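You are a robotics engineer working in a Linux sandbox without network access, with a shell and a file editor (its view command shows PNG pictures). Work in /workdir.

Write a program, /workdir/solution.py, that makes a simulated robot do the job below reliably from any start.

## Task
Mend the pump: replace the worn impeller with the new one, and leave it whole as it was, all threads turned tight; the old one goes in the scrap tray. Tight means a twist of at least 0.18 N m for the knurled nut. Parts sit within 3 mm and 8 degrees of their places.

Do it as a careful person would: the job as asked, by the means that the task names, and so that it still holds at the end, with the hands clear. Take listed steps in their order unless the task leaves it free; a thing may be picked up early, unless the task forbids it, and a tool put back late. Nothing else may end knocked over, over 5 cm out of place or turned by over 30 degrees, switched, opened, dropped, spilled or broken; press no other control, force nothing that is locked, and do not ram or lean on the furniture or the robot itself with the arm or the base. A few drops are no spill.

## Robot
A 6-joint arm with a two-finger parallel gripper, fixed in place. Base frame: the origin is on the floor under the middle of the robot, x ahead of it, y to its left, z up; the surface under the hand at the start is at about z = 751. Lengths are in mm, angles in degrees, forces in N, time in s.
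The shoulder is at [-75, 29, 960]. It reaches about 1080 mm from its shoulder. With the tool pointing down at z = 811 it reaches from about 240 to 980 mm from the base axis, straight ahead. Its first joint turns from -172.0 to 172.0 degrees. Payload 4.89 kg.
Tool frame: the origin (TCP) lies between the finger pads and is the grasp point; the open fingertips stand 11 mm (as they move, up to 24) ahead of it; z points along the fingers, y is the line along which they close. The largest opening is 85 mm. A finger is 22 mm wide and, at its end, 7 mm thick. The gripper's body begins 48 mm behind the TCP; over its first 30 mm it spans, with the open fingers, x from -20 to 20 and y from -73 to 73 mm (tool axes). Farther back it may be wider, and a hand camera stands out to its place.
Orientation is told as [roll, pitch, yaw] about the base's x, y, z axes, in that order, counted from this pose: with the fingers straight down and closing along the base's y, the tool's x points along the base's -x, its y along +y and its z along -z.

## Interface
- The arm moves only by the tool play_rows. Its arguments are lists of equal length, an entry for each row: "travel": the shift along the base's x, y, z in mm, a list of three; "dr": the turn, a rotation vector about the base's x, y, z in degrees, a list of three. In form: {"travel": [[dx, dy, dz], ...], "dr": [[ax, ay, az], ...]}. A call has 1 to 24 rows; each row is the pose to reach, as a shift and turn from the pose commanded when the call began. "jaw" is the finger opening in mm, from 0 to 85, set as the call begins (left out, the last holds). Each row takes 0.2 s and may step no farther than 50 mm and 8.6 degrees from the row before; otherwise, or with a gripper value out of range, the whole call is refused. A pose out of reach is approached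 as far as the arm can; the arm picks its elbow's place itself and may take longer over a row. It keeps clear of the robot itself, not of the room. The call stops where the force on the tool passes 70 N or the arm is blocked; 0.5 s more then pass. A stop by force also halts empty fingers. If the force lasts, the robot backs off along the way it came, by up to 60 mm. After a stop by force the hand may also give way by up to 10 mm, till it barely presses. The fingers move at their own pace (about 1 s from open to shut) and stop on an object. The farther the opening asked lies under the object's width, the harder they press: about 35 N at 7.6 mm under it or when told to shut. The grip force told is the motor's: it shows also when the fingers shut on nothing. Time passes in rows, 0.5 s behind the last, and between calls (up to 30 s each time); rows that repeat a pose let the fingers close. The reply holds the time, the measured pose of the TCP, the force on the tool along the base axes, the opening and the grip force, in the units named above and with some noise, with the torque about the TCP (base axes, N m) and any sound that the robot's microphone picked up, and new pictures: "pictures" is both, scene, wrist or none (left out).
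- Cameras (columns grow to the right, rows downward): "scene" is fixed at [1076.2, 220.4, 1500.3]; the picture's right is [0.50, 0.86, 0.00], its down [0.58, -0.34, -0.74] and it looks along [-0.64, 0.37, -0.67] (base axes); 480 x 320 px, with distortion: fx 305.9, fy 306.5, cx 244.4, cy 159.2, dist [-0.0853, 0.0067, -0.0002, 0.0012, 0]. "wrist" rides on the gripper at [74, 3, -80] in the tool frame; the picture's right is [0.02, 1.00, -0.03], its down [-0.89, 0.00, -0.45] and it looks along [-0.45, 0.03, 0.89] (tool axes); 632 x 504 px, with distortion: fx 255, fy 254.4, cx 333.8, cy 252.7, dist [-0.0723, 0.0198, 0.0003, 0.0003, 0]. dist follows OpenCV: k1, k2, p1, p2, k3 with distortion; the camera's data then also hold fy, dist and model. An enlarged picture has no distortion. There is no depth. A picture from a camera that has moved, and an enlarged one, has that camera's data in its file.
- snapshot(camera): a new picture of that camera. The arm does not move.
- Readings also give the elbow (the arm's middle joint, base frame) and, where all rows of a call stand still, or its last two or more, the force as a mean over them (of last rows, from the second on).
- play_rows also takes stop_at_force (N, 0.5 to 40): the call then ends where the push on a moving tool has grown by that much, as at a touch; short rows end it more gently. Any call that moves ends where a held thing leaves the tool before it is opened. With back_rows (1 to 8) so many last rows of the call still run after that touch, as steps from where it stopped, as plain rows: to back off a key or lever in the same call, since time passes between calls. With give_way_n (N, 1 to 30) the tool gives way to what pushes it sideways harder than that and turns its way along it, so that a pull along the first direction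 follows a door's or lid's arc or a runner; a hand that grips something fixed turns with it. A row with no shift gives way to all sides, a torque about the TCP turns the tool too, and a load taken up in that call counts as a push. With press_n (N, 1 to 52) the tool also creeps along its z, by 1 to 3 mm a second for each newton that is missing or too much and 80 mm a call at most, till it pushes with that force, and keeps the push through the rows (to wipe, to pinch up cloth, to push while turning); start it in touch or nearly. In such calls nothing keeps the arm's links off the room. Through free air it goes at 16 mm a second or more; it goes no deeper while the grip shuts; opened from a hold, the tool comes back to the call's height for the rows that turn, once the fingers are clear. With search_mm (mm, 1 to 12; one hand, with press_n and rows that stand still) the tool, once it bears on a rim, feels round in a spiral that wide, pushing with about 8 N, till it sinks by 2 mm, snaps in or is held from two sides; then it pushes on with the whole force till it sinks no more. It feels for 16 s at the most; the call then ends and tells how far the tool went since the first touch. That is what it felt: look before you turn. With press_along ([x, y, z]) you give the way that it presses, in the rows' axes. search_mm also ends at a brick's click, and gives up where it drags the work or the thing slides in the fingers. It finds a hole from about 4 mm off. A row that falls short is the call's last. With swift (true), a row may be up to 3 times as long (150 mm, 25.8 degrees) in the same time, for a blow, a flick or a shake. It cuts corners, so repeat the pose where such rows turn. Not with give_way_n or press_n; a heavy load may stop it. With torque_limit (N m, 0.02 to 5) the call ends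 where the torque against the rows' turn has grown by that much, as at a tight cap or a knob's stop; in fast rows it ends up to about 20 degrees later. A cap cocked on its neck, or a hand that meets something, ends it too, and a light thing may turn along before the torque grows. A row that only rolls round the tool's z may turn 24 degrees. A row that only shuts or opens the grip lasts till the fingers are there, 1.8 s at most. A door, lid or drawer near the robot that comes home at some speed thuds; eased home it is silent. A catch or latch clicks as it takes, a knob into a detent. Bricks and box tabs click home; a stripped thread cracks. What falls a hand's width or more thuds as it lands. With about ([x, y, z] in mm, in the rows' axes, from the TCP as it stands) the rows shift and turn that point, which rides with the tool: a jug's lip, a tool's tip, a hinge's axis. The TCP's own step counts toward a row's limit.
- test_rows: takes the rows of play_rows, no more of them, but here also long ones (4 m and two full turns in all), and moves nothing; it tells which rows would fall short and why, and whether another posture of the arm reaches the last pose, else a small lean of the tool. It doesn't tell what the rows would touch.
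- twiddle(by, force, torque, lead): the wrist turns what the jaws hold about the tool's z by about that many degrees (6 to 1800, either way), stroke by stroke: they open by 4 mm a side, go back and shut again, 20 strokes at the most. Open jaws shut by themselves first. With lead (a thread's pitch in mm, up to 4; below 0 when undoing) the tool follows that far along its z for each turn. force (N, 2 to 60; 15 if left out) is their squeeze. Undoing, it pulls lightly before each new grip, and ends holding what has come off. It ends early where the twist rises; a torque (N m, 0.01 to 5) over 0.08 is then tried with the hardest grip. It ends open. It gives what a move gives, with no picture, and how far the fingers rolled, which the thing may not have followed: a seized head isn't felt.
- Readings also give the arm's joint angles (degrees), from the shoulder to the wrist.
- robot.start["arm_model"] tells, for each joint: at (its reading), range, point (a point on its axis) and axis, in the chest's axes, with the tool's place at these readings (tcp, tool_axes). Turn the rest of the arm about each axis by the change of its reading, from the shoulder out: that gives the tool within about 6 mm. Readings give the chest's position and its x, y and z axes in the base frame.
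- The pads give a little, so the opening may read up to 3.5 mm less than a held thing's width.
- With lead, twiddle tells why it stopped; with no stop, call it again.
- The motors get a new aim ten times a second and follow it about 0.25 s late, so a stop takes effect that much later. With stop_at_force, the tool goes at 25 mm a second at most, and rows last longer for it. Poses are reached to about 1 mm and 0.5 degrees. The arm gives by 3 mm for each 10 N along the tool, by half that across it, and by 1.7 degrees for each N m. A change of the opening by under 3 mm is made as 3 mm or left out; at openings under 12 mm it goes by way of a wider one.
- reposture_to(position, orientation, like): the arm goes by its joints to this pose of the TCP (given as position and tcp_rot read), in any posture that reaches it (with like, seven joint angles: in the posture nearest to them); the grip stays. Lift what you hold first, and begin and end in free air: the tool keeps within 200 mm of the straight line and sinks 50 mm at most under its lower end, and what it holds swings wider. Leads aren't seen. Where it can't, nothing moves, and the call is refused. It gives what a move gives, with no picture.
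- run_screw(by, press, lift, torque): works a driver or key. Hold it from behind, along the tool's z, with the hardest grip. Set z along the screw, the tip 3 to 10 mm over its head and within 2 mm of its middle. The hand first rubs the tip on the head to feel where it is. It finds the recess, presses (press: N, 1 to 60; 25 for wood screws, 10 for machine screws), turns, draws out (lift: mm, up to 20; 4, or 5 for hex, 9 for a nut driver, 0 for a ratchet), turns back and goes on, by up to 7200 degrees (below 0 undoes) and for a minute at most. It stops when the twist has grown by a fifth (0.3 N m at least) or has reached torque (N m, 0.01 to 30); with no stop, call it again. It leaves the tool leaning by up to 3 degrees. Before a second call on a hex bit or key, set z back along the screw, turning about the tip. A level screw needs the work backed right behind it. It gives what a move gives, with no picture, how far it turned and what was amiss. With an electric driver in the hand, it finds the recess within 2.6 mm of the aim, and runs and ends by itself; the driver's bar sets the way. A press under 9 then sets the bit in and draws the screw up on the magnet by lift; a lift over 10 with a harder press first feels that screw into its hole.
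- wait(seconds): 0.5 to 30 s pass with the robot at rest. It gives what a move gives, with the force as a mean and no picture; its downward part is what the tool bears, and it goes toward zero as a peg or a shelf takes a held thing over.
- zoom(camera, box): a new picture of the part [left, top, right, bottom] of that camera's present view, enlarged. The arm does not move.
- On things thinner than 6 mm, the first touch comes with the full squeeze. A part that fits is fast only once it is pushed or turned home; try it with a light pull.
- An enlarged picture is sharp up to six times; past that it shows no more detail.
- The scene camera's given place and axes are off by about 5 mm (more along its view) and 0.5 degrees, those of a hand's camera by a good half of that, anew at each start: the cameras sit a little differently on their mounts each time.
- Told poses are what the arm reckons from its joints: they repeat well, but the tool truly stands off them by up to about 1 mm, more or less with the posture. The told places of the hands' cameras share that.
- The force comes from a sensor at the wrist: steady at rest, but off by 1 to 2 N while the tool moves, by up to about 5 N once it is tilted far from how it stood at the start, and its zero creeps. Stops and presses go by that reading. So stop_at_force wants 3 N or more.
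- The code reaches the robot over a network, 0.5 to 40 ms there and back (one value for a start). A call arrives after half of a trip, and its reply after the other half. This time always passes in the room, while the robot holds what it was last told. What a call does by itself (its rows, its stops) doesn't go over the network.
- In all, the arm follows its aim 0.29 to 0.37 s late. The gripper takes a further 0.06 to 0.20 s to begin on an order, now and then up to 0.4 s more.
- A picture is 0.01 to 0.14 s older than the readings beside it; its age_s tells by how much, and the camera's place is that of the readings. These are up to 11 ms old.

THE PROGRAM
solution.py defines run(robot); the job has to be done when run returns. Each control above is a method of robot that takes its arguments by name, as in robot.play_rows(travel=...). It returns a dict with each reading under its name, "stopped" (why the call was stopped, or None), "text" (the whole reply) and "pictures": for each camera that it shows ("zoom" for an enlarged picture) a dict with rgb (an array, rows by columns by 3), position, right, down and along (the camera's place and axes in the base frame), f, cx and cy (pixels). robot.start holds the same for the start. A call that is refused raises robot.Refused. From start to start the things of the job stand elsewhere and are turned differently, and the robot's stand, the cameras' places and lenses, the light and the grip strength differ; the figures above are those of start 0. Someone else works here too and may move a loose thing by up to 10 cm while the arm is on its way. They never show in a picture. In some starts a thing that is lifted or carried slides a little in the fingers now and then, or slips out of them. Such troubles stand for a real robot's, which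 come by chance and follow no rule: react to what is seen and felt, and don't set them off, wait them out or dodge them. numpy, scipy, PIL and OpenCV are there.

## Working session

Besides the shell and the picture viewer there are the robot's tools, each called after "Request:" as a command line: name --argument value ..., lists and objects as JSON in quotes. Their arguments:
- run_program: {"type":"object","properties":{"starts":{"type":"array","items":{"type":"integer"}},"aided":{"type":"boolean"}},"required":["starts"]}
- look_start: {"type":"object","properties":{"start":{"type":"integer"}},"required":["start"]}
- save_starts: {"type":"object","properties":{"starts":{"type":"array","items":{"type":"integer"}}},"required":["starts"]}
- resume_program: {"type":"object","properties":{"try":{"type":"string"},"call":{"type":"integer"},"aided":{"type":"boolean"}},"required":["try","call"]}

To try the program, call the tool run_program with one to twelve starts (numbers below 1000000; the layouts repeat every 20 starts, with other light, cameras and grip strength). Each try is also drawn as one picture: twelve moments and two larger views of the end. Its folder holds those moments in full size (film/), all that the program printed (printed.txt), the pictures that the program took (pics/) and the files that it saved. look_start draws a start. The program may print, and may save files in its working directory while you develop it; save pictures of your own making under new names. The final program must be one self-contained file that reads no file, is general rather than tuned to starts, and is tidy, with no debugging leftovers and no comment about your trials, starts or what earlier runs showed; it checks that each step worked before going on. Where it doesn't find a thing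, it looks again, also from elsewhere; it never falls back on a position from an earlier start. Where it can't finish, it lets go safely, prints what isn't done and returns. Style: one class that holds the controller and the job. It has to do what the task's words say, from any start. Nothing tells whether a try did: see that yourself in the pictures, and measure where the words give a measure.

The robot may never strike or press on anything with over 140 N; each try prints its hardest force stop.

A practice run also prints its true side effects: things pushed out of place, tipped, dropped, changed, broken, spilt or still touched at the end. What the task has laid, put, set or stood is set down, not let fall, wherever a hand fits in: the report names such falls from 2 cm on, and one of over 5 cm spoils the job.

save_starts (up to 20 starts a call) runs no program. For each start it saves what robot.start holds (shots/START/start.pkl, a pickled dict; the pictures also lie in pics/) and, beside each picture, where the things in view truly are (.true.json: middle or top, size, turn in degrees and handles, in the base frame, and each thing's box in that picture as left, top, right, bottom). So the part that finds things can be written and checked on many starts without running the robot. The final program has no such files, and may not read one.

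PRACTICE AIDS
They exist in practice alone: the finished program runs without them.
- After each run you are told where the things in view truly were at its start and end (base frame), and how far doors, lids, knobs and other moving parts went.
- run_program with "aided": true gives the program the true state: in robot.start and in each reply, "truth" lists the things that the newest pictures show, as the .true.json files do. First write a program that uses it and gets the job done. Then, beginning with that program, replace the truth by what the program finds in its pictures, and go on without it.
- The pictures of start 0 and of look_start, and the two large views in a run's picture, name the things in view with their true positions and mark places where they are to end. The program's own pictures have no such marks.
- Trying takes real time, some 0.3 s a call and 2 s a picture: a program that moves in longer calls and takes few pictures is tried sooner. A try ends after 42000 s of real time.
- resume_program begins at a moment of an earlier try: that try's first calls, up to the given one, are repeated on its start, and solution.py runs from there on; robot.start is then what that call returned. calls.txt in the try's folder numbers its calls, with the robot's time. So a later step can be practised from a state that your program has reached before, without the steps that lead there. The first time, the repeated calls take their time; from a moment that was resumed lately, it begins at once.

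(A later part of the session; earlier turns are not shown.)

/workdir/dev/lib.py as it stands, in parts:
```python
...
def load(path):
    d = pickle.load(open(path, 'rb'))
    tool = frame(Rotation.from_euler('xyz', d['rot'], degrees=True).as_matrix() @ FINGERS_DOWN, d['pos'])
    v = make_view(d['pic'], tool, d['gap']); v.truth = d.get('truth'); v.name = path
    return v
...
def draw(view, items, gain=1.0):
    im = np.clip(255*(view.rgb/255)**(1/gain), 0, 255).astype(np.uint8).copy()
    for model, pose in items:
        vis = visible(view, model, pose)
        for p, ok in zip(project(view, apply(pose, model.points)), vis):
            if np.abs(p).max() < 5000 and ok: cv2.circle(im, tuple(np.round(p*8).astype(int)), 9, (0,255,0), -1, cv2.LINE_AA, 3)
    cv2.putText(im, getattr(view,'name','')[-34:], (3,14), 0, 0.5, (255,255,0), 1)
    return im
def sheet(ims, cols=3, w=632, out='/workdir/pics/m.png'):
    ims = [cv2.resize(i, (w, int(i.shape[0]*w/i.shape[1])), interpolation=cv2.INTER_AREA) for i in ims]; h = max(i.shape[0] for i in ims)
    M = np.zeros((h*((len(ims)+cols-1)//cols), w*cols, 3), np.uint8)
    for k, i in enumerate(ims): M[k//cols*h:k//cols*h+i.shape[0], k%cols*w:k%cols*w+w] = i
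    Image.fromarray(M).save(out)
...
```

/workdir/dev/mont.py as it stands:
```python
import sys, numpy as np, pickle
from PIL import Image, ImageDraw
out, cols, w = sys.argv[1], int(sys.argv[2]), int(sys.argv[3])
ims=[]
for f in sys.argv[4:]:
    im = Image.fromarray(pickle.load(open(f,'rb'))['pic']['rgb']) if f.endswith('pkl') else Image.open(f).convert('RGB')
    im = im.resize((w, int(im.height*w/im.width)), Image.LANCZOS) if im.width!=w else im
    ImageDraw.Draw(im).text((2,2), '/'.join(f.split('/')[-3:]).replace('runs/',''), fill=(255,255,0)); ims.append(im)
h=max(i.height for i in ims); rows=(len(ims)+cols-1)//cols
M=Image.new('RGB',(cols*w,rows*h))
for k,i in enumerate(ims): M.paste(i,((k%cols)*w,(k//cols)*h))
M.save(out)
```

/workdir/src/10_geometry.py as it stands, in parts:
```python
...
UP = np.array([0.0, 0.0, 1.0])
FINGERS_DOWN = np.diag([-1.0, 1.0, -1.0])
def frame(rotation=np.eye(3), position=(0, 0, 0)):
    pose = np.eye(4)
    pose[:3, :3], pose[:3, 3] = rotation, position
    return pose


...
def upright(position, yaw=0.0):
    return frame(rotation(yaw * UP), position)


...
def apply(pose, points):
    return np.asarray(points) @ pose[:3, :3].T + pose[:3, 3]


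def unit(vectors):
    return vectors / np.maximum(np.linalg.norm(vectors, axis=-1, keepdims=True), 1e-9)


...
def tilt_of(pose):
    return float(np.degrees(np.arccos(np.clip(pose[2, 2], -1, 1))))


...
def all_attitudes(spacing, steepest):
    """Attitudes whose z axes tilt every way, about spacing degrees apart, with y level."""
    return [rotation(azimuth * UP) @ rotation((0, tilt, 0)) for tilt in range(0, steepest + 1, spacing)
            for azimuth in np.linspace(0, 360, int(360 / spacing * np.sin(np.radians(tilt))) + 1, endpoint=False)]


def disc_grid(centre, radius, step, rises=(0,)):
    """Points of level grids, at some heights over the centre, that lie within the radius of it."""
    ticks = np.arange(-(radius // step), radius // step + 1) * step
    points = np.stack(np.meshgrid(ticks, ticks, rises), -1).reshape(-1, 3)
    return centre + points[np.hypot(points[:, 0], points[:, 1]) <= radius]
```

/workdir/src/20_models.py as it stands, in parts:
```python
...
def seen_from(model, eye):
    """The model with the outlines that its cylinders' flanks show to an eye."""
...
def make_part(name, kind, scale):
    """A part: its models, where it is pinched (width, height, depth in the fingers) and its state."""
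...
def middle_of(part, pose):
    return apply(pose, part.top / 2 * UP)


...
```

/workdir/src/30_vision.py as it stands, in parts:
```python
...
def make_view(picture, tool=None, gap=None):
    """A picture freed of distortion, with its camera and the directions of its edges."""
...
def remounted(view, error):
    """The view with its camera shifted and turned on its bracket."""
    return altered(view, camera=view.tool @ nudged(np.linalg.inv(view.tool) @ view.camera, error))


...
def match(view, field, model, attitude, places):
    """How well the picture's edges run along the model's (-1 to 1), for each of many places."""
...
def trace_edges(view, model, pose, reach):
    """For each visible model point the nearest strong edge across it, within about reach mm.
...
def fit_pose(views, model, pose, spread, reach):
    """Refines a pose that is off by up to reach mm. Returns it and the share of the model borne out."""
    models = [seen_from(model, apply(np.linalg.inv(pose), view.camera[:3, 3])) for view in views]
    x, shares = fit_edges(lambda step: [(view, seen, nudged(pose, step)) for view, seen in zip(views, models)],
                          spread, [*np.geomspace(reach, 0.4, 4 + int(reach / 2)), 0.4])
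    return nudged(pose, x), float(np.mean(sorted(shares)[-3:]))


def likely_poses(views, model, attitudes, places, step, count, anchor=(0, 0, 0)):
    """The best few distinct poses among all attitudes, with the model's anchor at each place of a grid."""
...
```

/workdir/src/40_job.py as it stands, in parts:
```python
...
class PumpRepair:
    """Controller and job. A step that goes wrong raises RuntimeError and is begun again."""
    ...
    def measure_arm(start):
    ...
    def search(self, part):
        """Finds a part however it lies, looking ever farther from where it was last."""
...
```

Request:
run_program --starts '[41,43,46,48,49,51,52,55]' --aided true

```text
start 41: the program ran to its end; ended at 5108 s after 3983 calls; force stops 0; side effects: none; picture: runs/014_start41/film.png
truly, at the start (base frame, mm): new impeller middle [744.0, 427.0, 777.0], turned -81.0 degrees; intake cover middle [532.0, 511.0, 893.0], turned -14.0 degrees; knurled nut middle [546.0, 563.0, 893.0], turned 119.0 degrees; knurled nut middle [469.0, 484.0, 893.0], turned -166.0 degrees; knurled nut middle [576.0, 457.0, 891.0], turned -14.0 degrees; scrap top [366.0, 520.0, 765.0], turned -27.0 degrees
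truly, at the end (base frame, mm): new impeller middle [744.0, 427.0, 777.0], turned -81.0 degrees; intake cover middle [533.0, 511.0, 893.0], turned -14.0 degrees; knurled nut middle [370.0, 366.0, 761.0], turned -158.0 degrees; knurled nut middle [402.0, 360.0, 765.0], turned -129.0 degrees; knurled nut middle [576.0, 457.0, 891.0], turned -14.0 degrees; scrap top [366.0, 520.0, 765.0], turned -27.0 degrees; sump pump leaflet middle [442.0, 746.0, 885.0], turned -4.0 degrees; spare sump pump middle [552.0, 504.0, 830.0], turned -14.0 degrees; pump work board middle [531.0, 519.0, 757.0], turned -4.0 degrees; scrap tray middle [366.0, 520.0, 772.0], turned -27.0 degrees
truly, parts that move: shaker start button slides from 0 (shut) to 4 (open) mm: -0 at the start, -0 to -0 on the way, -0 at the end; shaker cradle slides from -8 (shut) to 8 (open) mm: -0 at the start, -0 to -0 on the way, -0 at the end
DROP ('second nut', 'take') 1
take off nut 2: the second nut slipped out of the fingers
take off nut 2: the second nut is nowhere to be seen
take off nut 2: the second nut is nowhere to be seen
take off nut 2: the second nut is nowhere to be seen
take off nut 2: the second nut is nowhere to be seen
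take off nut 2: the second nut is nowhere to be seen
take off nut 2: the second nut is nowhere to be seen
take off nut 2: the second nut is nowhere to be seen
Not done: take off nut 2; take off nut 3; take off the cover; put the worn impeller in the tray; fit the new impeller; put the cover back; screw on nut 1; screw on nut 2; screw on nut 3; tighten nut 1; tighten nut 2; tighten nut 3

start 43: the program ran to its end; ended at 6287 s after 4702 calls; force stops 0; side effects: none; picture: runs/014_start43/film.png
truly, at the start (base frame, mm): new impeller middle [688.0, 646.0, 781.0], turned 90.0 degrees; intake cover middle [501.0, 636.0, 905.0], turned 16.0 degrees; knurled nut middle [485.0, 691.0, 905.0], turned 119.0 degrees; knurled nut middle [457.0, 576.0, 905.0], turned 127.0 degrees; knurled nut middle [570.0, 610.0, 905.0], turned 151.0 degrees; scrap top [346.0, 625.0, 769.0], turned 3.0 degrees
truly, at the end (base frame, mm): new impeller middle [688.0, 646.0, 781.0], turned 90.0 degrees; intake cover middle [501.0, 636.0, 905.0], turned 17.0 degrees; knurled nut middle [377.0, 459.0, 765.0], turned 78.0 degrees; knurled nut middle [668.0, 428.0, 765.0], turned -57.0 degrees; knurled nut middle [192.0, 628.0, 765.0], turned 3.0 degrees; scrap top [347.0, 625.0, 769.0], turned 3.0 degrees
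truly, parts that move: shaker cradle slides from -8 (shut) to 8 (open) mm: -0 at the start, -0 to -0 on the way, -0 at the end; shaker start button slides from 0 (shut) to 4 (open) mm: -0 at the start, -0 to -0 on the way, -0 at the end
DROP ('first nut', 'take') 53
take off nut 1: the first nut slipped out of the fingers
DROP ('second nut', 'take') 1
take off nut 2: the second nut slipped out of the fingers
take off nut 2: the second nut is nowhere to be seen
take off nut 2: the arm does not get there
take off nut 2: the arm does not get there
take off nut 2: the arm does not get there
take off nut 2: the second nut is nowhere to be seen
DROP ('third nut', 'take') 8
take off nut 3: the third nut slipped out of the fingers
take off nut 3: the arm does not get there
take off nut 3: the arm does not get there
take off nut 3: the arm does not get there
take off nut 3: the arm does not get there
take off nut 3: the arm does not get there
take off nut 3: the arm does not get there
take off nut 3: the arm does not get there
Not done: take off nut 3; take off the cover; put the worn impeller in the tray; fit the new impeller; put the cover back; screw on nut 1; screw on nut 2; screw on nut 3; tighten nut 1; tighten nut 2; tighten nut 3

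start 46: the program ran to its end; ended at 1292 s after 884 calls; force stops 0; side effects: none; picture: runs/014_start46/film.png
truly, at the start (base frame, mm): new impeller middle [657.0, -292.0, 777.0], turned -40.0 degrees; intake cover middle [620.0, -60.0, 897.0], turned -94.0 degrees; knurled nut middle [676.0, -64.0, 896.0], turned -94.0 degrees; knurled nut middle [581.0, 0.0, 897.0], turned -97.0 degrees; knurled nut middle [572.0, -114.0, 896.0], turned -94.0 degrees; scrap top [588.0, 94.0, 765.0], turned -161.0 degrees; spare sump pump middle [616.0, -81.0, 832.0], turned -94.0 degrees; scrap tray middle [588.0, 94.0, 771.0], turned -161.0 degrees; pump work board middle [616.0, -78.0, 756.0], turned -84.0 degrees; sump pump leaflet middle [869.0, -121.0, 884.0], turned -83.0 degrees
truly, at the end (base frame, mm): intake cover middle [622.0, -58.0, 897.0], turned -95.0 degrees; knurled nut middle [677.0, -63.0, 896.0], turned -89.0 degrees; knurled nut middle [583.0, 2.0, 896.0], turned -164.0 degrees; knurled nut middle [574.0, -112.0, 896.0], turned 30.0 degrees; worn impeller middle [592.0, 96.0, 780.0], turned -90.0 degrees; scrap top [589.0, 95.0, 765.0], turned -161.0 degrees; spare sump pump middle [618.0, -80.0, 832.0], turned -95.0 degrees; pump work board middle [616.0, -77.0, 756.0], turned -84.0 degrees; scrap tray middle [589.0, 95.0, 771.0], turned -161.0 degrees; sump pump leaflet middle [869.0, -121.0, 884.0], turned -83.0 degrees
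DROP ('first nut', 'take') 41
take off nut 1: the first nut slipped out of the fingers
DROP ('third nut', 'take') 1
take off nut 3: the third nut slipped out of the fingers
DROP ('new impeller', 'fit') 1
fit the new impeller: the new impeller slipped out of the fingers
DROP ('cover', 'put the cover') 3
put the cover back: the cover slipped out of the fingers
screw on nut 2: the second nut slipped out of the fingers
DROP ('third nut', 'screw') 38
screw on nut 3: the third nut slipped out of the fingers
screw on nut 3: the third nut is not between the fingers
screw on nut 3: the third nut slipped out of the fingers
The pump is mended.

start 48: the program ran to its end; ended at 4817 s after 3746 calls; force stops 0; side effects: none; picture: runs/014_start48/film.png
truly, at the start (base frame, mm): new impeller middle [798.0, 503.0, 776.0], turned 174.0 degrees; intake cover middle [584.0, 588.0, 895.0], turned -11.0 degrees; knurled nut middle [595.0, 642.0, 895.0], turned 124.0 degrees; knurled nut middle [520.0, 556.0, 896.0], turned 3.0 degrees; knurled nut middle [632.0, 535.0, 894.0], turned -11.0 degrees; scrap top [430.0, 575.0, 764.0], turned -94.0 degrees
truly, at the end (base frame, mm): intake cover middle [587.0, 589.0, 895.0], turned -12.0 degrees; knurled nut middle [598.0, 642.0, 894.0], turned -83.0 degrees; knurled nut middle [522.0, 557.0, 894.0], turned -128.0 degrees; knurled nut middle [735.0, 304.0, 760.0], turned 11.0 degrees; worn impeller middle [433.0, 578.0, 779.0], turned 0.0 degrees; scrap top [431.0, 575.0, 764.0], turned -95.0 degrees; spare sump pump middle [607.0, 582.0, 831.0], turned -12.0 degrees; sump pump leaflet middle [632.0, 833.0, 883.0], turned -3.0 degrees; pump work board middle [588.0, 590.0, 755.0], turned -2.0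 degrees; scrap tray middle [431.0, 575.0, 770.0], turned -95.0 degrees
DROP ('first nut', 'take') 1
take off nut 1: the first nut slipped out of the fingers
DROP ('worn impeller', 'put') 13
put the worn impeller in the tray: the worn impeller slipped out of the fingers
DROP ('new impeller', 'fit') 48
fit the new impeller: the new impeller slipped out of the fingers
DROP ('first nut', 'screw') 1
screw on nut 1: the first nut slipped out of the fingers
DROP ('third nut', 'screw') 46
screw on nut 3: the third nut slipped out of the fingers
screw on nut 3: the arm does not get there
screw on nut 3: the arm does not get there
screw on nut 3: the arm does not get there
screw on nut 3: the arm does not get there
screw on nut 3: the arm does not get there
screw on nut 3: the arm does not get there
screw on nut 3: the arm does not get there
Not done: screw on nut 3; tighten nut 1; tighten nut 2; tighten nut 3

start 49: the program ran to its end; ended at 1 s after 2 calls; force stops 0; side effects: none; picture: runs/014_start49/film.png
truly, at the start (base frame, mm): new impeller middle [52.0, -861.0, 771.0], turned -4.0 degrees; intake cover middle [217.0, -728.0, 889.0], turned -128.0 degrees; knurled nut middle [259.0, -761.0, 889.0], turned 170.0 degrees; knurled nut middle [217.0, -657.0, 887.0], turned -128.0 degrees; knurled nut middle [148.0, -746.0, 887.0], turned -128.0 degrees; scrap top [325.0, -567.0, 759.0], turned -33.0 degrees
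truly, at the end (base frame, mm): new impeller middle [52.0, -861.0, 771.0], turned -4.0 degrees; intake cover middle [217.0, -728.0, 889.0], turned -128.0 degrees; knurled nut middle [259.0, -761.0, 889.0], turned 170.0 degrees; knurled nut middle [217.0, -657.0, 887.0], turned -128.0 degrees; knurled nut middle [148.0, -746.0, 887.0], turned -128.0 degrees; scrap top [325.0, -567.0, 759.0], turned -33.0 degrees
find the pump: the arm does not get there
s and self.attempt(*steps[0]):
                    ~~~~~~~~~~~~^^^^^^^^^^^
  File "solution.py", line 1631, in attempt
    def attempt(words, *a): state.update(step=words, far=False); return att(words, *a)
                                                                        ~~~^^^^^^^^^^^
  File "solution.py", line 1589, in g
    try: r = f(*a, **k)
             ~^^^^^^^^^
  File "solution.py", line 1534, in attempt
    self.back_off()
    ~~~~~~~~~~~~~^^
  File "solution.py", line 1589, in g
    try: r = f(*a, **k)
             ~^^^^^^^^^
  File "solution.py", line 1544, in back_off
    self.rise(max(self.clear_height() - self.tool[2, 3], 0))
                  ~~~~~~~~~~~~~~~~~^^
  File "solution.py", line 744, in clear_height
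    return max([self.pump[2, 3] + KNOB_TOP * self.scale, *tops]) + 50 + hang
                ~~~~~~~~~^^^^^^
TypeError: 'NoneType' object is not subscriptable

start 51: the program ran to its end; ended at 573 s after 409 calls; force stops 0; side effects: none; picture: runs/014_start51/film.png
truly, at the start (base frame, mm): new impeller middle [578.0, 620.0, 764.0], turned -1.0 degrees; intake cover middle [358.0, 594.0, 872.0], turned 25.0 degrees; knurled nut middle [337.0, 639.0, 872.0], turned -108.0 degrees; knurled nut middle [328.0, 537.0, 871.0], turned 25.0 degrees; knurled nut middle [421.0, 580.0, 871.0], turned 3.0 degrees; scrap top [208.0, 514.0, 754.0], turned -167.0 degrees
truly, at the end (base frame, mm): new impeller middle [578.0, 620.0, 764.0], turned -1.0 degrees; intake cover middle [358.0, 594.0, 872.0], turned 25.0 degrees; knurled nut middle [513.0, 446.0, 749.0], turned -62.0 degrees; knurled nut middle [359.0, 396.0, 749.0], turned 9.0 degrees; knurled nut middle [421.0, 580.0, 871.0], turned 3.0 degrees; scrap top [208.0, 514.0, 754.0], turned -167.0 degrees; scrap tray middle [208.0, 514.0, 762.0], turned -167.0 degrees; spare sump pump middle [376.0, 600.0, 814.0], turned 25.0 degrees
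DROP ('second nut', 'take') 62
take off nut 2: the second nut slipped out of the fingers
take off nut 2: the arm does not get there
take off nut 2: the arm does not get there
take off nut 2: the arm does not get there
take off nut 2: the arm does not get there
take off nut 2: the arm does not get there
take off nut 2: the arm does not get there
take off nut 2: the arm does not get there
Not done: take off nut 2; take off nut 3; take off the cover; put the worn impeller in the tray; fit the new impeller; put the cover back; screw on nut 1; screw on nut 2; screw on nut 3; tighten nut 1; tighten nut 2; tighten nut 3

start 52: the program ran to its end; ended at 4589 s after 3417 calls; force stops 0; side effects: none; picture: runs/014_start52/film.png
truly, at the start (base frame, mm): new impeller middle [730.0, 565.0, 779.0], turned -3.0 degrees; intake cover middle [486.0, 630.0, 891.0], turned 17.0 degrees; knurled nut middle [471.0, 680.0, 890.0], turned 17.0 degrees; knurled nut middle [446.0, 576.0, 890.0], turned 17.0 degrees; knurled nut middle [548.0, 607.0, 891.0], turned -10.0 degrees; scrap top [344.0, 591.0, 769.0], turned -63.0 degrees
truly, at the end (base frame, mm): new impeller middle [730.0, 565.0, 779.0], turned -3.0 degrees; intake cover middle [486.0, 631.0, 892.0], turned 17.0 degrees; knurled nut middle [368.0, 449.0, 765.0], turned 86.0 degrees; knurled nut middle [640.0, 444.0, 765.0], turned 137.0 degrees; knurled nut middle [527.0, 557.0, 773.0], turned 170.0 degrees; scrap top [344.0, 591.0, 769.0], turned -63.0 degrees; spare sump pump middle [505.0, 634.0, 831.0], turned 17.0 degrees; pump work board middle [509.0, 623.0, 761.0], turned 5.0 degrees; sump pump leaflet middle [486.0, 872.0, 889.0], turned 6.0 degrees; scrap tray middle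 [344.0, 591.0, 776.0], turned -63.0 degrees
DROP ('second nut', 'take') 20
take off nut 2: the second nut slipped out of the fingers
DROP ('third nut', 'take') 59
take off nut 3: the third nut slipped out of the fingers
take off nut 3: the arm does not get there
take off nut 3: the third nut is nowhere to be seen
take off nut 3: the arm does not get there
take off nut 3: the arm does not get there
take off nut 3: the arm does not get there
take off nut 3: the arm does not get there
take off nut 3: the arm does not get there
Not done: take off nut 3; take off the cover; put the worn impeller in the tray; fit the new impeller; put the cover back; screw on nut 1; screw on nut 2; screw on nut 3; tighten nut 1; tighten nut 2; tighten nut 3

start 55: the program ran to its end; ended at 4662 s after 3271 calls; force stops 0; side effects: none; picture: runs/014_start55/film.png
truly, at the start (base frame, mm): new impeller middle [799.0, 457.0, 780.0], turned 82.0 degrees; intake cover middle [594.0, 505.0, 901.0], turned 6.0 degrees; knurled nut middle [588.0, 560.0, 901.0], turned -85.0 degrees; knurled nut middle [541.0, 456.0, 899.0], turned 6.0 degrees; knurled nut middle [655.0, 467.0, 899.0], turned 6.0 degrees; scrap top [441.0, 529.0, 769.0], turned -113.0 degrees; spare sump pump middle [616.0, 505.0, 836.0], turned 6.0 degrees; scrap tray middle [441.0, 529.0, 776.0], turned -113.0 degrees
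truly, at the end (base frame, mm): new impeller middle [799.0, 457.0, 780.0], turned 82.0 degrees; intake cover middle [594.0, 505.0, 901.0], turned 6.0 degrees; knurled nut middle [439.0, 374.0, 764.0], turned 6.0 degrees; knurled nut middle [708.0, 283.0, 764.0], turned -8.0 degrees; knurled nut middle [425.0, 293.0, 764.0], turned -98.0 degrees; scrap top [441.0, 529.0, 769.0], turned -113.0 degrees; spare sump pump middle [616.0, 505.0, 836.0], turned 6.0 degrees; pump work board middle [607.0, 519.0, 760.0], turned -6.0 degrees; sump pump leaflet middle [712.0, 741.0, 888.0], turned -14.0 degrees
DROP ('third nut', 'take') 14
take off nut 3: the third nut slipped out of the fingers
take off nut 3: the third nut is nowhere to be seen
take off nut 3: the third nut is nowhere to be seen
take off nut 3: the third nut is nowhere to be seen
take off nut 3: the third nut is nowhere to be seen
take off nut 3: the third nut is nowhere to be seen
take off nut 3: the third nut is nowhere to be seen
take off nut 3: the third nut is nowhere to be seen
Not done: take off nut 3; take off the cover; put the worn impeller in the tray; fit the new impeller; put the cover back; screw on nut 1; screw on nut 2; screw on nut 3; tighten nut 1; tighten nut 2; tighten nut 3
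```

```bash
cd /workdir; head -8 runs/014_start49/log.txt | cut -c1-330; echo; for s in 43 48 51 52; do echo "== $s"; grep -B1 "^! .* does not get there" runs/014_start$s/log.txt | grep "^  c" | sed 's/ F \[.*gap/ gap/' | cut -c1-300 | sed -n '1p;2p;$p'; done
```

```text
> attempt find the pump 
> survey
  c1 snapshot pic 1 
  c2 t 1.2 22 [570.6 -58.4 -55.3] [  0.    0.  -89.5]  -> [-359.0, -684.0, 1136.2] [0.0, 0.0, -0.5] j -130.6 F [0.4, 0.7, 0.4] Tz -0.02 gap 85.2 0.1 out of reach, approached as far as the arm can: row 1 (row 1: the arm would meet the robot's body; short by 22.0 mm and 2.0 degrees)
! survey the arm does not get there
> back_off

== 43
  c1077 t 1472.4 2 [-24.6  59.1   0.4] [-0.2  0.3  3.7]  -> [411.9, 762.4, 1086.4] [0.1, 0.0, 59.2] j -3.2 gap 85.3 0.1 out of reach, approached as far as the arm can: row 2 (row 2: joint 3 at its end (1 is at the shoulder); short by 30.0 mm and 2.0 degrees)
  c1539 t 2094.5 4 [-85.9  93.8   0.4] [-0.2 -0.2  8.4]  -> [428.5, 757.5, 1087.0] [-0.1, -0.6, 57.7] j -2.8 gap 85.3 0.1 out of reach, approached as far as the arm can: row 3 (row 3: joint 3 at its end (1 is at the shoulder); short by 11.0 mm and 1.0 degrees)
  c4700 t 6285.6 17 [-386.9 -417.7   -0.1] [-0.1  0.  28.7]  -> [-63.3, 417.7, 1087.3] [0.0, 0.2, 91.6] j -3.1 gap 85.3 0.1 out of reach, approached as far as the arm can: row 16 (row 16: the arm would meet the robot's body; short by 32.0 mm and 2.0 degrees)
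== 48
  c1434 t 1912.0 9 [ -48.1 -296.5   -0.3] [ -0.2  -0.1 -33.2]  -> [150.3, 387.0, 1081.6] [0.1, -0.2, 51.4] j 5.7 gap 85.1 0.2 out of reach, approached as far as the arm can: row 3 (row 3: the arm would meet the robot's body; short by 6.0 mm and 1.0 degrees)
  c1802 t 2379.1 5 [-105.8  135.4   -0.2] [ 0.1  0.2 12.4]  -> [545.9, 689.1, 1081.1] [0.2, -0.1, 48.2] j -2.6 gap 85.1 0.0 out of reach, approached as far as the arm can: row 4 (row 4: joint 3 at its end (1 is at the shoulder); short by 24.0 mm and 2.0 degrees)
  c3744 t 4814.6 5 [-105.1  136.1    0.3] [-0.1 -0.1 12.3]  -> [546.2, 689.8, 1080.8] [0.0, -0.2, 48.2] j -2.5 gap 85.1 0.1 out of reach, approached as far as the arm can: row 4 (row 4: joint 3 at its end (1 is at the shoulder); short by 24.0 mm and 2.0 degrees)
== 51
  c200 t 309.9 9 [ -36.2 -297.9    0.5] [  0.3   0.2 -34.4]  -> [120.4, 389.6, 1071.8] [-0.1, -0.1, 55.3] j 6.0 gap 84.6 0.0 out of reach, approached as far as the arm can: row 3 (row 3: the arm would meet the robot's body; short by 15.0 mm and 2.0 degrees)
  c235 t 353.2 9 [ -37.8 -297.8    0.1] [ -0.1   0.2 -34.5]  -> [125.8, 390.4, 1072.3] [0.2, -0.1, 54.8] j 5.8 gap 84.6 0.0 out of reach, approached as far as the arm can: row 3 (row 3: the arm would meet the robot's body; short by 15.0 mm and 2.0 degrees)
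  c407 t 571.5 9 [  69.4 -287.    -0. ] [  0.   -0.1 -22.1]  -> [145.4, 386.8, 1071.6] [-0.1, 0.1, 56.4] j 1.4 gap 84.6 0.0 out of reach, approached as far as the arm can: row 9 (row 9: the arm would meet the robot's body; short by 31.0 mm and 2.0 degrees)
== 52
  c739 t 1074.5 6 [-83.1 164.2   0.4] [ 0.   0.1 12.9]  -> [673.7, 577.3, 1085.5] [0.1, -0.5, 37.0] j -2.9 gap 85.2 0.1 out of reach, approached as far as the arm can: row 5 (row 5: joint 3 at its end (1 is at the shoulder); short by 21.0 mm and 1.0 degrees)
  c1681 t 2313.8 6 [-84.  163.6  -0.6] [ 0.1 -0.  12.8]  -> [674.3, 577.4, 1084.2] [-0.2, -0.5, 37.3] j -3.1 gap 85.2 0.0 out of reach, approached as far as the arm can: row 5 (row 5: joint 3 at its end (1 is at the shoulder); short by 21.0 mm and 1.0 degrees)
  c3415 t 4587.1 6 [-82.9 164.6   0. ] [ 0.1 -0.1 13. ]  -> [673.4, 577.6, 1084.7] [0.2, -0.4, 37.1] j -3.1 gap 85.2 0.0 out of reach, approached as far as the arm can: row 5 (row 5: joint 3 at its end (1 is at the shoulder); short by 21.0 mm and 1.0 degrees)
```

```bash
cd /workdir && for s in 41 43 48 51 52 55; do echo "== $s"; n=$(grep -n "^INJECT" runs/014_start$s/log.txt | tail -1 | cut -d: -f1); sed -n "$n,\$p" runs/014_start$s/log.txt | awk '/^! search/{exit} {print}' | grep -E "^< (glimpses|identify)" | grep -v "\[\]$" | sed 's/array//g; s/  */ /g' | cut -c1-130 | head -8; done
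```

```text
== 41
< glimpses [529.26 501.37 896.38] [([474.27, 579.27, 910.81]), ([459.07, 582.63, 905.43])]
< identify second nut None 
< identify second nut None 
< glimpses [517.73 437.65 770.61] [([503.22, 426.43, 769.03]), ([437.82, 430.35, 772.34])]
< identify second nut None 
< identify second nut None 
< glimpses [367.73 437.65 770.61] [([296.21, 438.36, 770.19]), ([346.1 , 435.29, 770.76])]
< identify second nut None 
== 43
< glimpses [505.4 626.4 910.11] [([449.99, 671.8 , 914.57]), ([535.48, 609.65, 918.73])]
< identify third nut None 
< identify third nut [548.58 609.3 917.76] yaw -7.9 tilt 124.3 ERR [0.1 0.04 1.63] yaw 0.0 tilt 128
< glimpses [195.51 629.38 775.46] [([192.16, 628.45, 766.2 ])]
< identify third nut None 
< glimpses [195.51 479.38 775.46] [([279.93, 522.06, 777.59])]
< identify third nut None 
< glimpses [ 45.51 779.38 775.46] [([ 96.82, 832.11, 786.89])]
== 48
< glimpses [585.07 578.41 899.89] [([545.43, 637.25, 899.62]), ([488.61, 579.24, 892.5 ])]
< identify third nut None 
< identify third nut None 
< glimpses [633.64 534.06 769.59] [([640.78, 538.09, 820.64]), ([581.69, 527.09, 766.44])]
< identify third nut None 
< identify third nut None 
< glimpses [633.64 384.06 769.59] [([623.85, 487.96, 768.63])]
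< identify third nut None 
== 51
< glimpses [284.35 443.91 758.68] [([357.01, 395.75, 752.99]), ([289.43, 511.73, 750.86])]
< identify second nut None 
< identify second nut None 
< glimpses [284.35 293.91 758.68] [([199.38, 238.21, 759.93])]
== 52
< glimpses [577.53 513.99 773.49] [([525.63, 558.21, 774.94])]
< identify third nut None 
< glimpses [427.53 513.99 773.49] [([525.97, 557.43, 768.81]), ([462.07, 603.43, 782.77])]
< identify third nut None 
< identify third nut None 
< glimpses [727.53 513.99 773.49] [([774.29, 561.48, 772.81])]
< identify third nut None 
< glimpses [577.53 663.99 773.49] [([484.71, 712.3 , 773.76]), ([563.95, 612.44, 776.27])]
== 55
< glimpses [595.66 495. 904.46] [([562.94, 562.8 , 901.71]), ([611.67, 556.05, 906.94])]
< identify third nut None 
< identify third nut None 
< glimpses [604.82 430.52 772.63] [([518.89, 441.21, 772.43]), ([541.18, 439.05, 772.02])]
< identify third nut None 
< identify third nut None 
< glimpses [604.82 580.52 772.63] [([497.17, 576.92, 775.8 ])]
< identify third nut None 
```

```bash
cd /workdir && cat > dev/replay.py <<'EOF'
exec(open('/workdir/dev/lib.py').read())
import re, os
class Run:
    def __init__(s, d):
        s.d = d; r = pickle.load(open(d + '/rec.pkl', 'rb')); s.calls, s.start = r['calls'], r['start']; s.L = open(d + '/log.txt').read().split('\n')
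        l = next(l for l in s.L if l.startswith('< survey')); v = lambda t: np.array(t.split(), float)
        m = re.search(r'mount \[(.*?)\] scale ([\d.]+) pump \[(.*?)\] yaw (\S+) .*table (\S+)', l)
        s.mount, s.scale, s.pump, s.table = v(m[1]), float(m[2]), upright(v(m[3]), float(m[4])), float(m[5])
        s.files = sorted([f for f in glob.glob(d + '/pics/*.png') if not f.split('/')[-1].startswith('000_')], key=lambda f: int(f.split('/')[-1].split('_')[0]))
        s.piccalls = [i for i, c in enumerate(s.calls) if isinstance(c[2], dict) and c[2]['pictures']]
    def view(s, n):
        i = s.piccalls[n - 1]; pic = dict(list(s.calls[i][2]['pictures'].values())[0]); pic['rgb'] = np.array(Image.open(s.files[n - 1]).convert('RGB'))
        r = next((c[2] for c in s.calls[i::-1] if isinstance(c[2], dict) and 'tcp_rot' in c[2]), s.start)
        v = remounted(make_view(pic, frame(Rotation.from_euler('xyz', r['tcp_rot'], degrees=True).as_matrix() @ FINGERS_DOWN, r['position']), r['finger_gap']), s.mount)
        v.truth = s.calls[i][2].get('truth') or []; v.name = '%s #%d' % (s.d[-7:], n); return v
    def events(s, word):
        n = 0
        for l in s.L:
            m = re.match(r'  c\d+ \w+ pic (\d+)', l)
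            if m: n = int(m[1])
            if l.startswith('< ' + word): yield n, l
EOF
cat > /tmp/a.py <<'EOF'
exec(open('/workdir/dev/replay.py').read())
for s in (41,43,52):
    R=Run('/workdir/runs/014_start%d'%s); print(len(R.files),len(R.piccalls))
R=Run('/workdir/runs/014_start43'); print(R.calls[1076][2]['joint angles'],R.calls[1075][2]['joint angles'],R.calls[1538][2]['joint angles'],PumpRepair.measure_arm(R.start))
print(R.calls[4699][2]['joint angles'],R.calls[4699][2]['elbow'])
for d in sorted(glob.glob('/workdir/runs/01[24]_*')):
    st=pickle.load(open(d+'/rec.pkl','rb'))['start']; print(d[-2:],np.round(st['position']),st['joint angles'][0],end=' | ')
print()
for k in range(20):
    st=pickle.load(open('/workdir/shots/%d/start.pkl'%k,'rb')); print(k,np.round(st['position']),st['joint angles'][0],end=' | ')
EOF
python3 /tmp/a.py; du -sh runs; python3 dev/mont.py pics/m.png 2 600 runs/014_start49/film/00* runs/014_start49/pics/*scene.png runs/012_start29/film/11*
```

```text
1283 1283
1491 1491
1070 1070
4.2G	runsTraceback (most recent call last):
  File "/tmp/a.py", line 4, in <module>
    R=Run('/workdir/runs/014_start43'); print(R.calls[1076][2]['joint angles'],R.calls[1075][2]['joint angles'],R.calls[1538][2]['joint angles'],PumpRepair.measure_arm(R.start))
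                                                                               ~~~~~~~~~~~~~~~~^^^^^^^^^^^^^^^^
KeyError: 'joint angles'
```

View /workdir/pics/m.png

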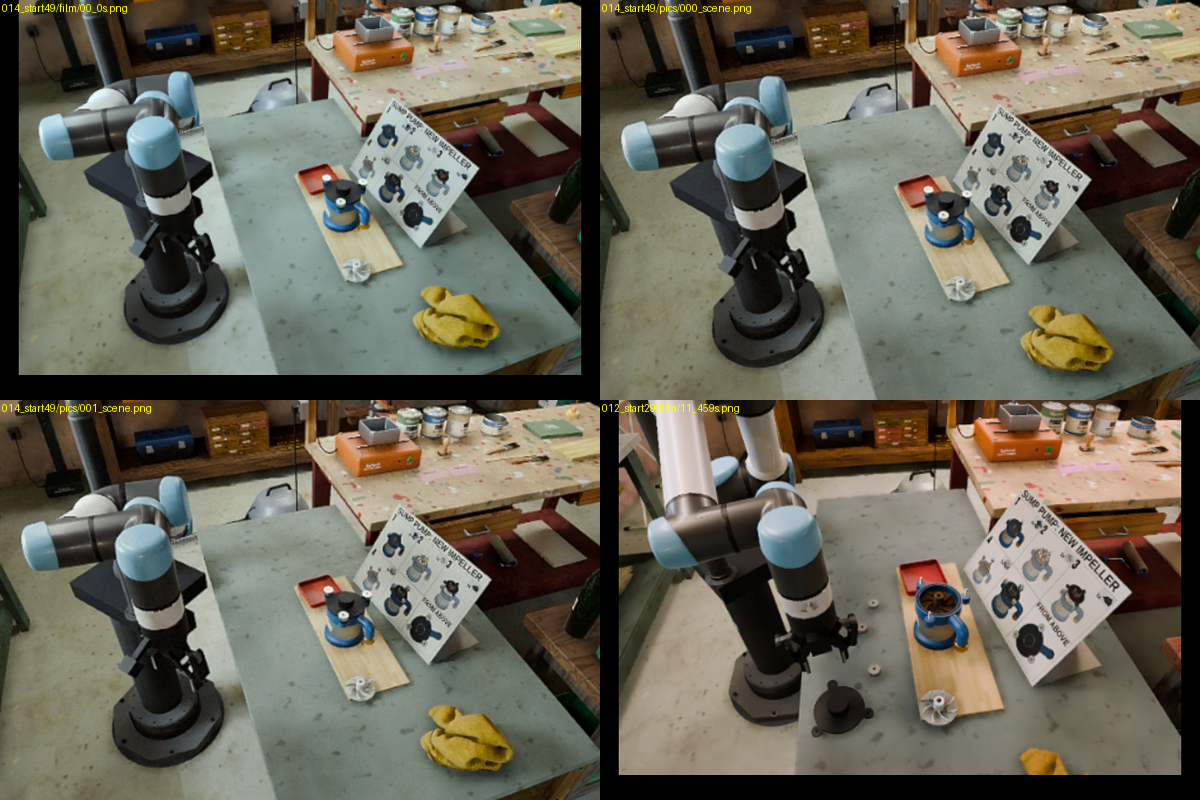

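```bash
cd /workdir && cat > /tmp/a.py <<'EOF'
exec(open('/workdir/dev/replay.py').read())
R=Run('/workdir/runs/014_start43'); print(R.calls[1076][2]['joint angles'],R.calls[1538][2]['joint angles'],PumpRepair.measure_arm(R.start))
print(R.calls[4699][2]['joint angles'],R.calls[4699][2]['elbow'])
for d in sorted(glob.glob('/workdir/runs/01[24]_*')):
    st=pickle.load(open(d+'/rec.pkl','rb'))['start']; print(d[-2:],np.round(st['position']),np.round(st['joint angles']),np.round(st['elbow']),st['chest position'][2],st['arm_model']['point'][0])
for k in range(20):
    st=pickle.load(open('/workdir/shots/%d/start.pkl'%k,'rb')); print(k,np.round(st['position']),np.round(st['joint angles']),st['chest position'][2])
EOF
python3 /tmp/a.py | sed 's/  */ /g; s/\. / /g; s/\.\]/]/g'
```

```text
[56.0, 61.7, 0.0, 3.1, 64.8, 89.9, -3.2] [54.9, 62.7, 0.0, 1.1, 64.4, 90.1, -2.8] namespace(shoulder=array([ 60.1, 0.1, 960 ]), length=np.float64(816.9554122610887), sideways=np.float64(134.0762), wrist=np.float64(100.05508999999996), hand=np.float64(242.09223999999998))
[88.5, -10.0, 0.0, 107.2, 97.0, 90.0, -3.1] [51.0, -74.2, 1379.1]
20 [ 560 31 1184] [-12 -1 0 85 84 90 -12] [ 54 9 1385] 959.9 [60.0, 0.0, 0.0]
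21 [ 157 490 1126] [63 -1 0 94 92 90 63] [ 49 -6 1385] 960.1 [60.0, 0.0, 0.0]
22 [ 417 443 1089] [38 9 0 88 97 90 37] [ 106 44 1380] 960.0 [60.0, 0.0, 0.0]
24 [ 484 -271 1110] [-48 -1 0 96 95 90 -48] [ 61 9 1385] 959.8 [60.0, 0.0, 0.0]
25 [ 1 528 1159] [82 3 0 84 88 90 82] [ 56 23 1384] 960.1 [60.0, 0.0, 0.0]
26 [ 521 206 1132] [ 9 -1 0 92 92 90 9] [ 54 6 1385] 959.8 [60.0, 0.0, 0.0]
27 [ 468 244 1125] [14 -5 0 97 93 90 14] [ 23 -2 1383] 960.1 [60.0, 0.0, 0.0]
29 [ 296 -387 1121] [-76 -8 0 101 93 90 -76] [ 53 58 1381] 960.0 [60.0, 0.0, 0.0]
30 [ 52 552 1127] [77 6 0 86 92 90 77] [ 63 44 1383] 960.0 [60.0, 0.0, 0.0]
33 [ 353 398 1170] [38 -2 0 88 86 90 38] [ 44 -4 1385] 960.1 [60.0, 0.0, 0.0]
34 [ 7 513 1053] [ 81 2 0 101 103 90 81] [ 56 18 1385] 960.1 [60.0, 0.0, 0.0]
36 [ 416 -458 1142] [-66 10 0 79 89 90 -66] [ 96 -63 1379] 960.1 [60.0, 0.0, 0.0]
41 [ 560 -28 1171] [-19 -1 0 87 86 90 -19] [ 54 9 1385] 959.9 [60.0, 0.0, 0.0]
43 [ 258 398 1195] [46 -9 0 90 82 90 46] [ 10 -41 1380] 960.0 [60.0, 0.0, 0.0]
46 [ 556 61 1091] [-8 -1 0 98 97 90 -9] [ 55 8 1385] 960.0 [60.0, 0.0, 0.0]
48 [ 28 435 1191] [ 76 -10 0 92 82 90 76] [ 36 -70 1379] 960.0 [60.0, 0.0, 0.0]
49 [-370 -682 1136] [-132 52 0 14 66 90 -132] [-159 -256 1219] 960.0 [60.0, 0.0, 0.0]
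51 [ 531 180 1110] [ 6 -1 0 96 95 90 6] [ 54 6 1385] 960.0 [60.0, 0.0, 0.0]
52 [ 552 98 1108] [-4 -1 0 96 95 90 -4] [ 53 8 1385] 960.0 [60.0, 0.0, 0.0]
55 [ 462 318 1164] [23 0 0 86 87 90 23] [ 61 8 1385] 959.9 [60.0, 0.0, 0.0]
0 [ 15 433 1126] [ 78 -10 0 102 91 90 78] 960.0
1 [ 83 554 1133] [74 6 0 85 91 90 74] 960.0
2 [ -55 502 1152] [88 1 0 88 89 90 88] 960.2
3 [ 58 436 1192] [ 72 -10 0 92 82 90 72] 960.0
4 [ 585 -150 1142] [-30 5 0 85 90 90 -30] 960.0
5 [ 145 452 1180] [62 -7 0 91 84 90 62] 959.9
6 [ 464 363 1143] [28 5 0 85 90 90 28] 960.1
7 [ 275 449 1150] [49 -2 0 91 89 90 49] 960.1
8 [ 471 303 1194] [21 0 0 82 83 90 21] 960.0
9 [ 312 -466 1163] [-76 3 0 84 87 90 -76] 960.0
10 [ 559 145 1101] [ 1 2 0 94 96 90 1] 960.1
11 [ 360 459 1045] [ 43 7 0 97 104 90 43] 960.0
12 [ 439 182 1168] [ 7 -13 0 98 85 90 7] 960.0
13 [ 205 539 1093] [61 7 0 90 97 90 61] 960.2
14 [ 360 365 1079] [ 34 -4 0 104 99 90 34] 959.9
15 [ 283 352 1145] [ 39 -13 0 101 88 90 39] 960.2
16 [ 490 -404 1133] [-56 11 0 79 90 90 -56] 960.0
17 [ 96 570 1110] [73 9 0 86 94 90 73] 959.9
18 [ 313 332 1119] [ 34 -13 0 105 92 90 34] 960.1
19 [ 560 217 1094] [ 9 5 0 92 97 90 9] 960.3
```

```bash
cd /workdir && cat > dev/mkset.py <<'EOF'
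exec(open('/workdir/dev/replay.py').read())
def aim(vs):
    A=np.zeros((3,3)); b=np.zeros(3)
    for v in vs:
        d=unit(v.camera[:3,:3]@np.append((np.array(v.rgb.shape[1::-1])/2-v.centre)/v.focal,1)); P=np.eye(3)-np.outer(d,d); A+=P; b+=P@v.camera[:3,3]
    return np.linalg.solve(A+1e-9*np.eye(3),b)
out=[]
for d in sorted(glob.glob('/workdir/runs/%s_start*'%sys.argv[1])):
    try: R=Run(d)
    except StopIteration: continue
    n=0; seen=[]; queue=[]; neg=0
    for l in R.L:
        m=re.match(r'  c\d+ \w+ pic (\d+)',l)
        if m: n=int(m[1])
        if l.startswith('INJECT'): seen=[]
        if l.startswith('< glimpses'): queue=[np.array(x.split(','),float) for x in re.findall(r'array\(\[(.*?)\]\)',l)]
        if l.startswith('< identify'):
            mid=queue.pop(0)
            if ' nut ' not in l or any(np.linalg.norm(mid-s)<12 for s in seen): continue
            seen.append(mid); T=[t for k in range(n-3,n+1) for t in R.calls[R.piccalls[k-1]][2].get('truth') or [] if 'nut' in t['name']]
            t=min(T,key=lambda t:np.linalg.norm(mid-t['centre']),default=None)
            if t and np.linalg.norm((mid-t['centre'])*(1,1,.4))>14: t=None
            if t is None:
                neg+=1
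                if neg>8: continue
            out.append(dict(run=d,pics=list(range(n-3,n+1)),mid=mid,t=t,got='None' not in l))
pickle.dump(out,open('/workdir/dev/set%s.pkl'%sys.argv[1],'wb')); print(len(out),sum(o['t'] is not None for o in out))
EOF
python3 dev/mkset.py 014; nproc; cat > dev/t3.py <<'EOF'
exec(open('/workdir/dev/replay.py').read())
from multiprocessing import Pool
cv2.setNumThreads(1)
S=[o for k in sys.argv[1:] for o in pickle.load(open('/workdir/dev/set%s.pkl'%k,'rb'))]; RR={d:Run(d) for d in {o['run'] for o in S}}
def one(o):
    R=RR[o['run']]; views=[R.view(n) for n in o['pics']]; part=make_part('n','nut',R.scale); middle=o['mid']
    step=np.sqrt(part.radius)/2.4
    places=disc_grid(middle,3*step,step,np.arange(-24,25,1.3*step))
    poses=likely_poses(views,part.outline,all_attitudes(15,180),places,step,8,part.top/2*UP)
    fits=sorted((fit_pose(views,part.outline,p,(4,4,4,8,8,8),step) for p in poses),key=lambda f:-f[1]); q=fits[0][0]; t=o['t']
    ms=[seen_from(part.outline,apply(np.linalg.inv(q),v.camera[:3,3])) for v in views]
    per=np.array([trace_edges(v,m,q,0.4)[3].mean() for v,m in zip(views,ms)])
    s='%s %s %s %s'%(views[0].name[5:],'true %d err %s'%(t['tilt'],np.round(middle_of(part,q)-t['centre'],1)) if t else 'NEG',' '.join('%.0f:%.2f'%(tilt_of(a),b) for a,b in fits[:5]),per)
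    return s,fits[0][1],[draw(v,[(m,q)],1.3)[100:404,164:468] for v,m in zip(views,ms)]
with Pool(4) as P: res=P.map(one,S)
ims=[]
for o,(s,sh,im) in zip(S,res):
    if o['t']:
        print(s)
        if sh<0.42: ims+=im
print('neg',np.sort([r[1] for o,r in zip(S,res) if not o['t']])[::-1][:25])
sheet(ims[:32],8,200)
EOF
python3 dev/t3.py 014 2>&1 | tail -32
```

```text
65 23
2
41 #607 true 90 err [-3.8 -2.9  7.5] 89:0.36 91:0.36 91:0.33 60:0.27 18:0.23 [0.17 0.45 0.19 0.45]
43 #19 true 0 err [ 0.4 -0.3  1.3] 1:0.46 3:0.46 9:0.38 18:0.31 178:0.31 [0.43 0.49 0.28 0.47]
43 #825 true 90 err [ 0.8  0.3 -1. ] 89:0.48 89:0.37 90:0.36 62:0.31 40:0.25 [0.43 0.49 0.41 0.51]
43 #839 true 128 err [-3.8 -0.6 -3.8] 45:0.43 43:0.42 120:0.41 47:0.41 61:0.39 [0.41 0.42 0.42 0.44]
43 #846 true 0 err [ 1.9 -0.9 -0. ] 8:0.37 8:0.36 9:0.34 10:0.32 11:0.28 [0.29 0.45 0.38 0.29]
43 #1299 true 0 err [-1.1  0.3  0.3] 9:0.35 11:0.32 11:0.31 8:0.30 21:0.24 [0.22 0.33 0.32 0.37]
46 #19 true 0 err [-0.7 -0.  -0.3] 5:0.47 6:0.47 6:0.44 32:0.27 49:0.27 [0.52 0.47 0.4  0.42]
46 #33 true 0 err [-0.1  1.2 -0.8] 3:0.48 10:0.40 9:0.40 29:0.30 28:0.29 [0.5  0.53 0.4  0.38]
46 #96 true 0 err [-0.4  1.2 -0.6] 3:0.47 7:0.42 12:0.41 12:0.35 46:0.27 [0.51 0.52 0.38 0.37]
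46 #115 true 153 err [-0.2 -0.   0.5] 155:0.43 25:0.41 27:0.38 153:0.37 15:0.33 [0.46 0.38 0.41 0.43]
46 #121 true 160 err [-1.3  0.7  0.6] 165:0.43 17:0.43 161:0.39 12:0.36 23:0.34 [0.49 0.38 0.31 0.41]
46 #128 true 0 err [-1.6  0.2 -0.2] 4:0.50 8:0.48 4:0.48 10:0.42 16:0.28 [0.57 0.54 0.37 0.34]
48 #19 true 0 err [-0.1 -0.5 -0.2] 2:0.53 2:0.52 4:0.51 18:0.44 178:0.34 [0.52 0.53 0.52 0.52]
48 #205 true 0 err [-0.  -0.3  0.7] 2:0.49 3:0.47 14:0.46 20:0.44 14:0.35 [0.49 0.52 0.36 0.46]
48 #279 true 180 err [-0.2  1.4 -2. ] 170:0.37 170:0.35 6:0.34 10:0.34 164:0.29 [0.34 0.28 0.44 0.33]
51 #23 true 180 err [-0.2  1.5 -1. ] 163:0.31 16:0.30 165:0.29 14:0.28 10:0.28 [0.32 0.3  0.18 0.32]
52 #24 true 180 err [-1.1  0.7 -4.1] 4:0.41 178:0.40 173:0.38 7:0.37 8:0.37 [0.3  0.43 0.39 0.43]
52 #41 true 90 err [-5.3  2.5 -0.5] 90:0.47 80:0.41 90:0.41 90:0.40 76:0.37 [0.41 0.41 0.42 0.57]
52 #51 true 180 err [-1.3  1.5 -5.3] 6:0.38 173:0.38 173:0.37 8:0.36 8:0.34 [0.07 0.37 0.4  0.37]
52 #351 true 180 err [-2.3  3.9 -1.1] 157:0.31 11:0.28 29:0.27 166:0.26 28:0.26 [0.39 0.25 0.25 0.3 ]
55 #76 true 90 err [ 5.   5.8 -0.4] 91:0.41 103:0.33 31:0.28 60:0.27 27:0.25 [0.34 0.42 0.37 0.43]
55 #152 true 90 err [0.4 1.1 0.6] 90:0.43 90:0.38 77:0.37 78:0.34 77:0.33 [0.42 0.42 0.44 0.45]
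55 #159 true 0 err [0.4 1.4 0.1] 4:0.38 8:0.37 2:0.29 11:0.28 20:0.28 [0.28 0.44 0.37 0.35]
neg [0.3  0.29 0.27 0.27 0.26 0.26 0.26 0.25 0.25 0.24 0.24 0.24 0.23 0.23 0.22 0.22 0.22 0.22 0.21 0.21 0.21 0.21 0.2  0.2  0.2 ]
```

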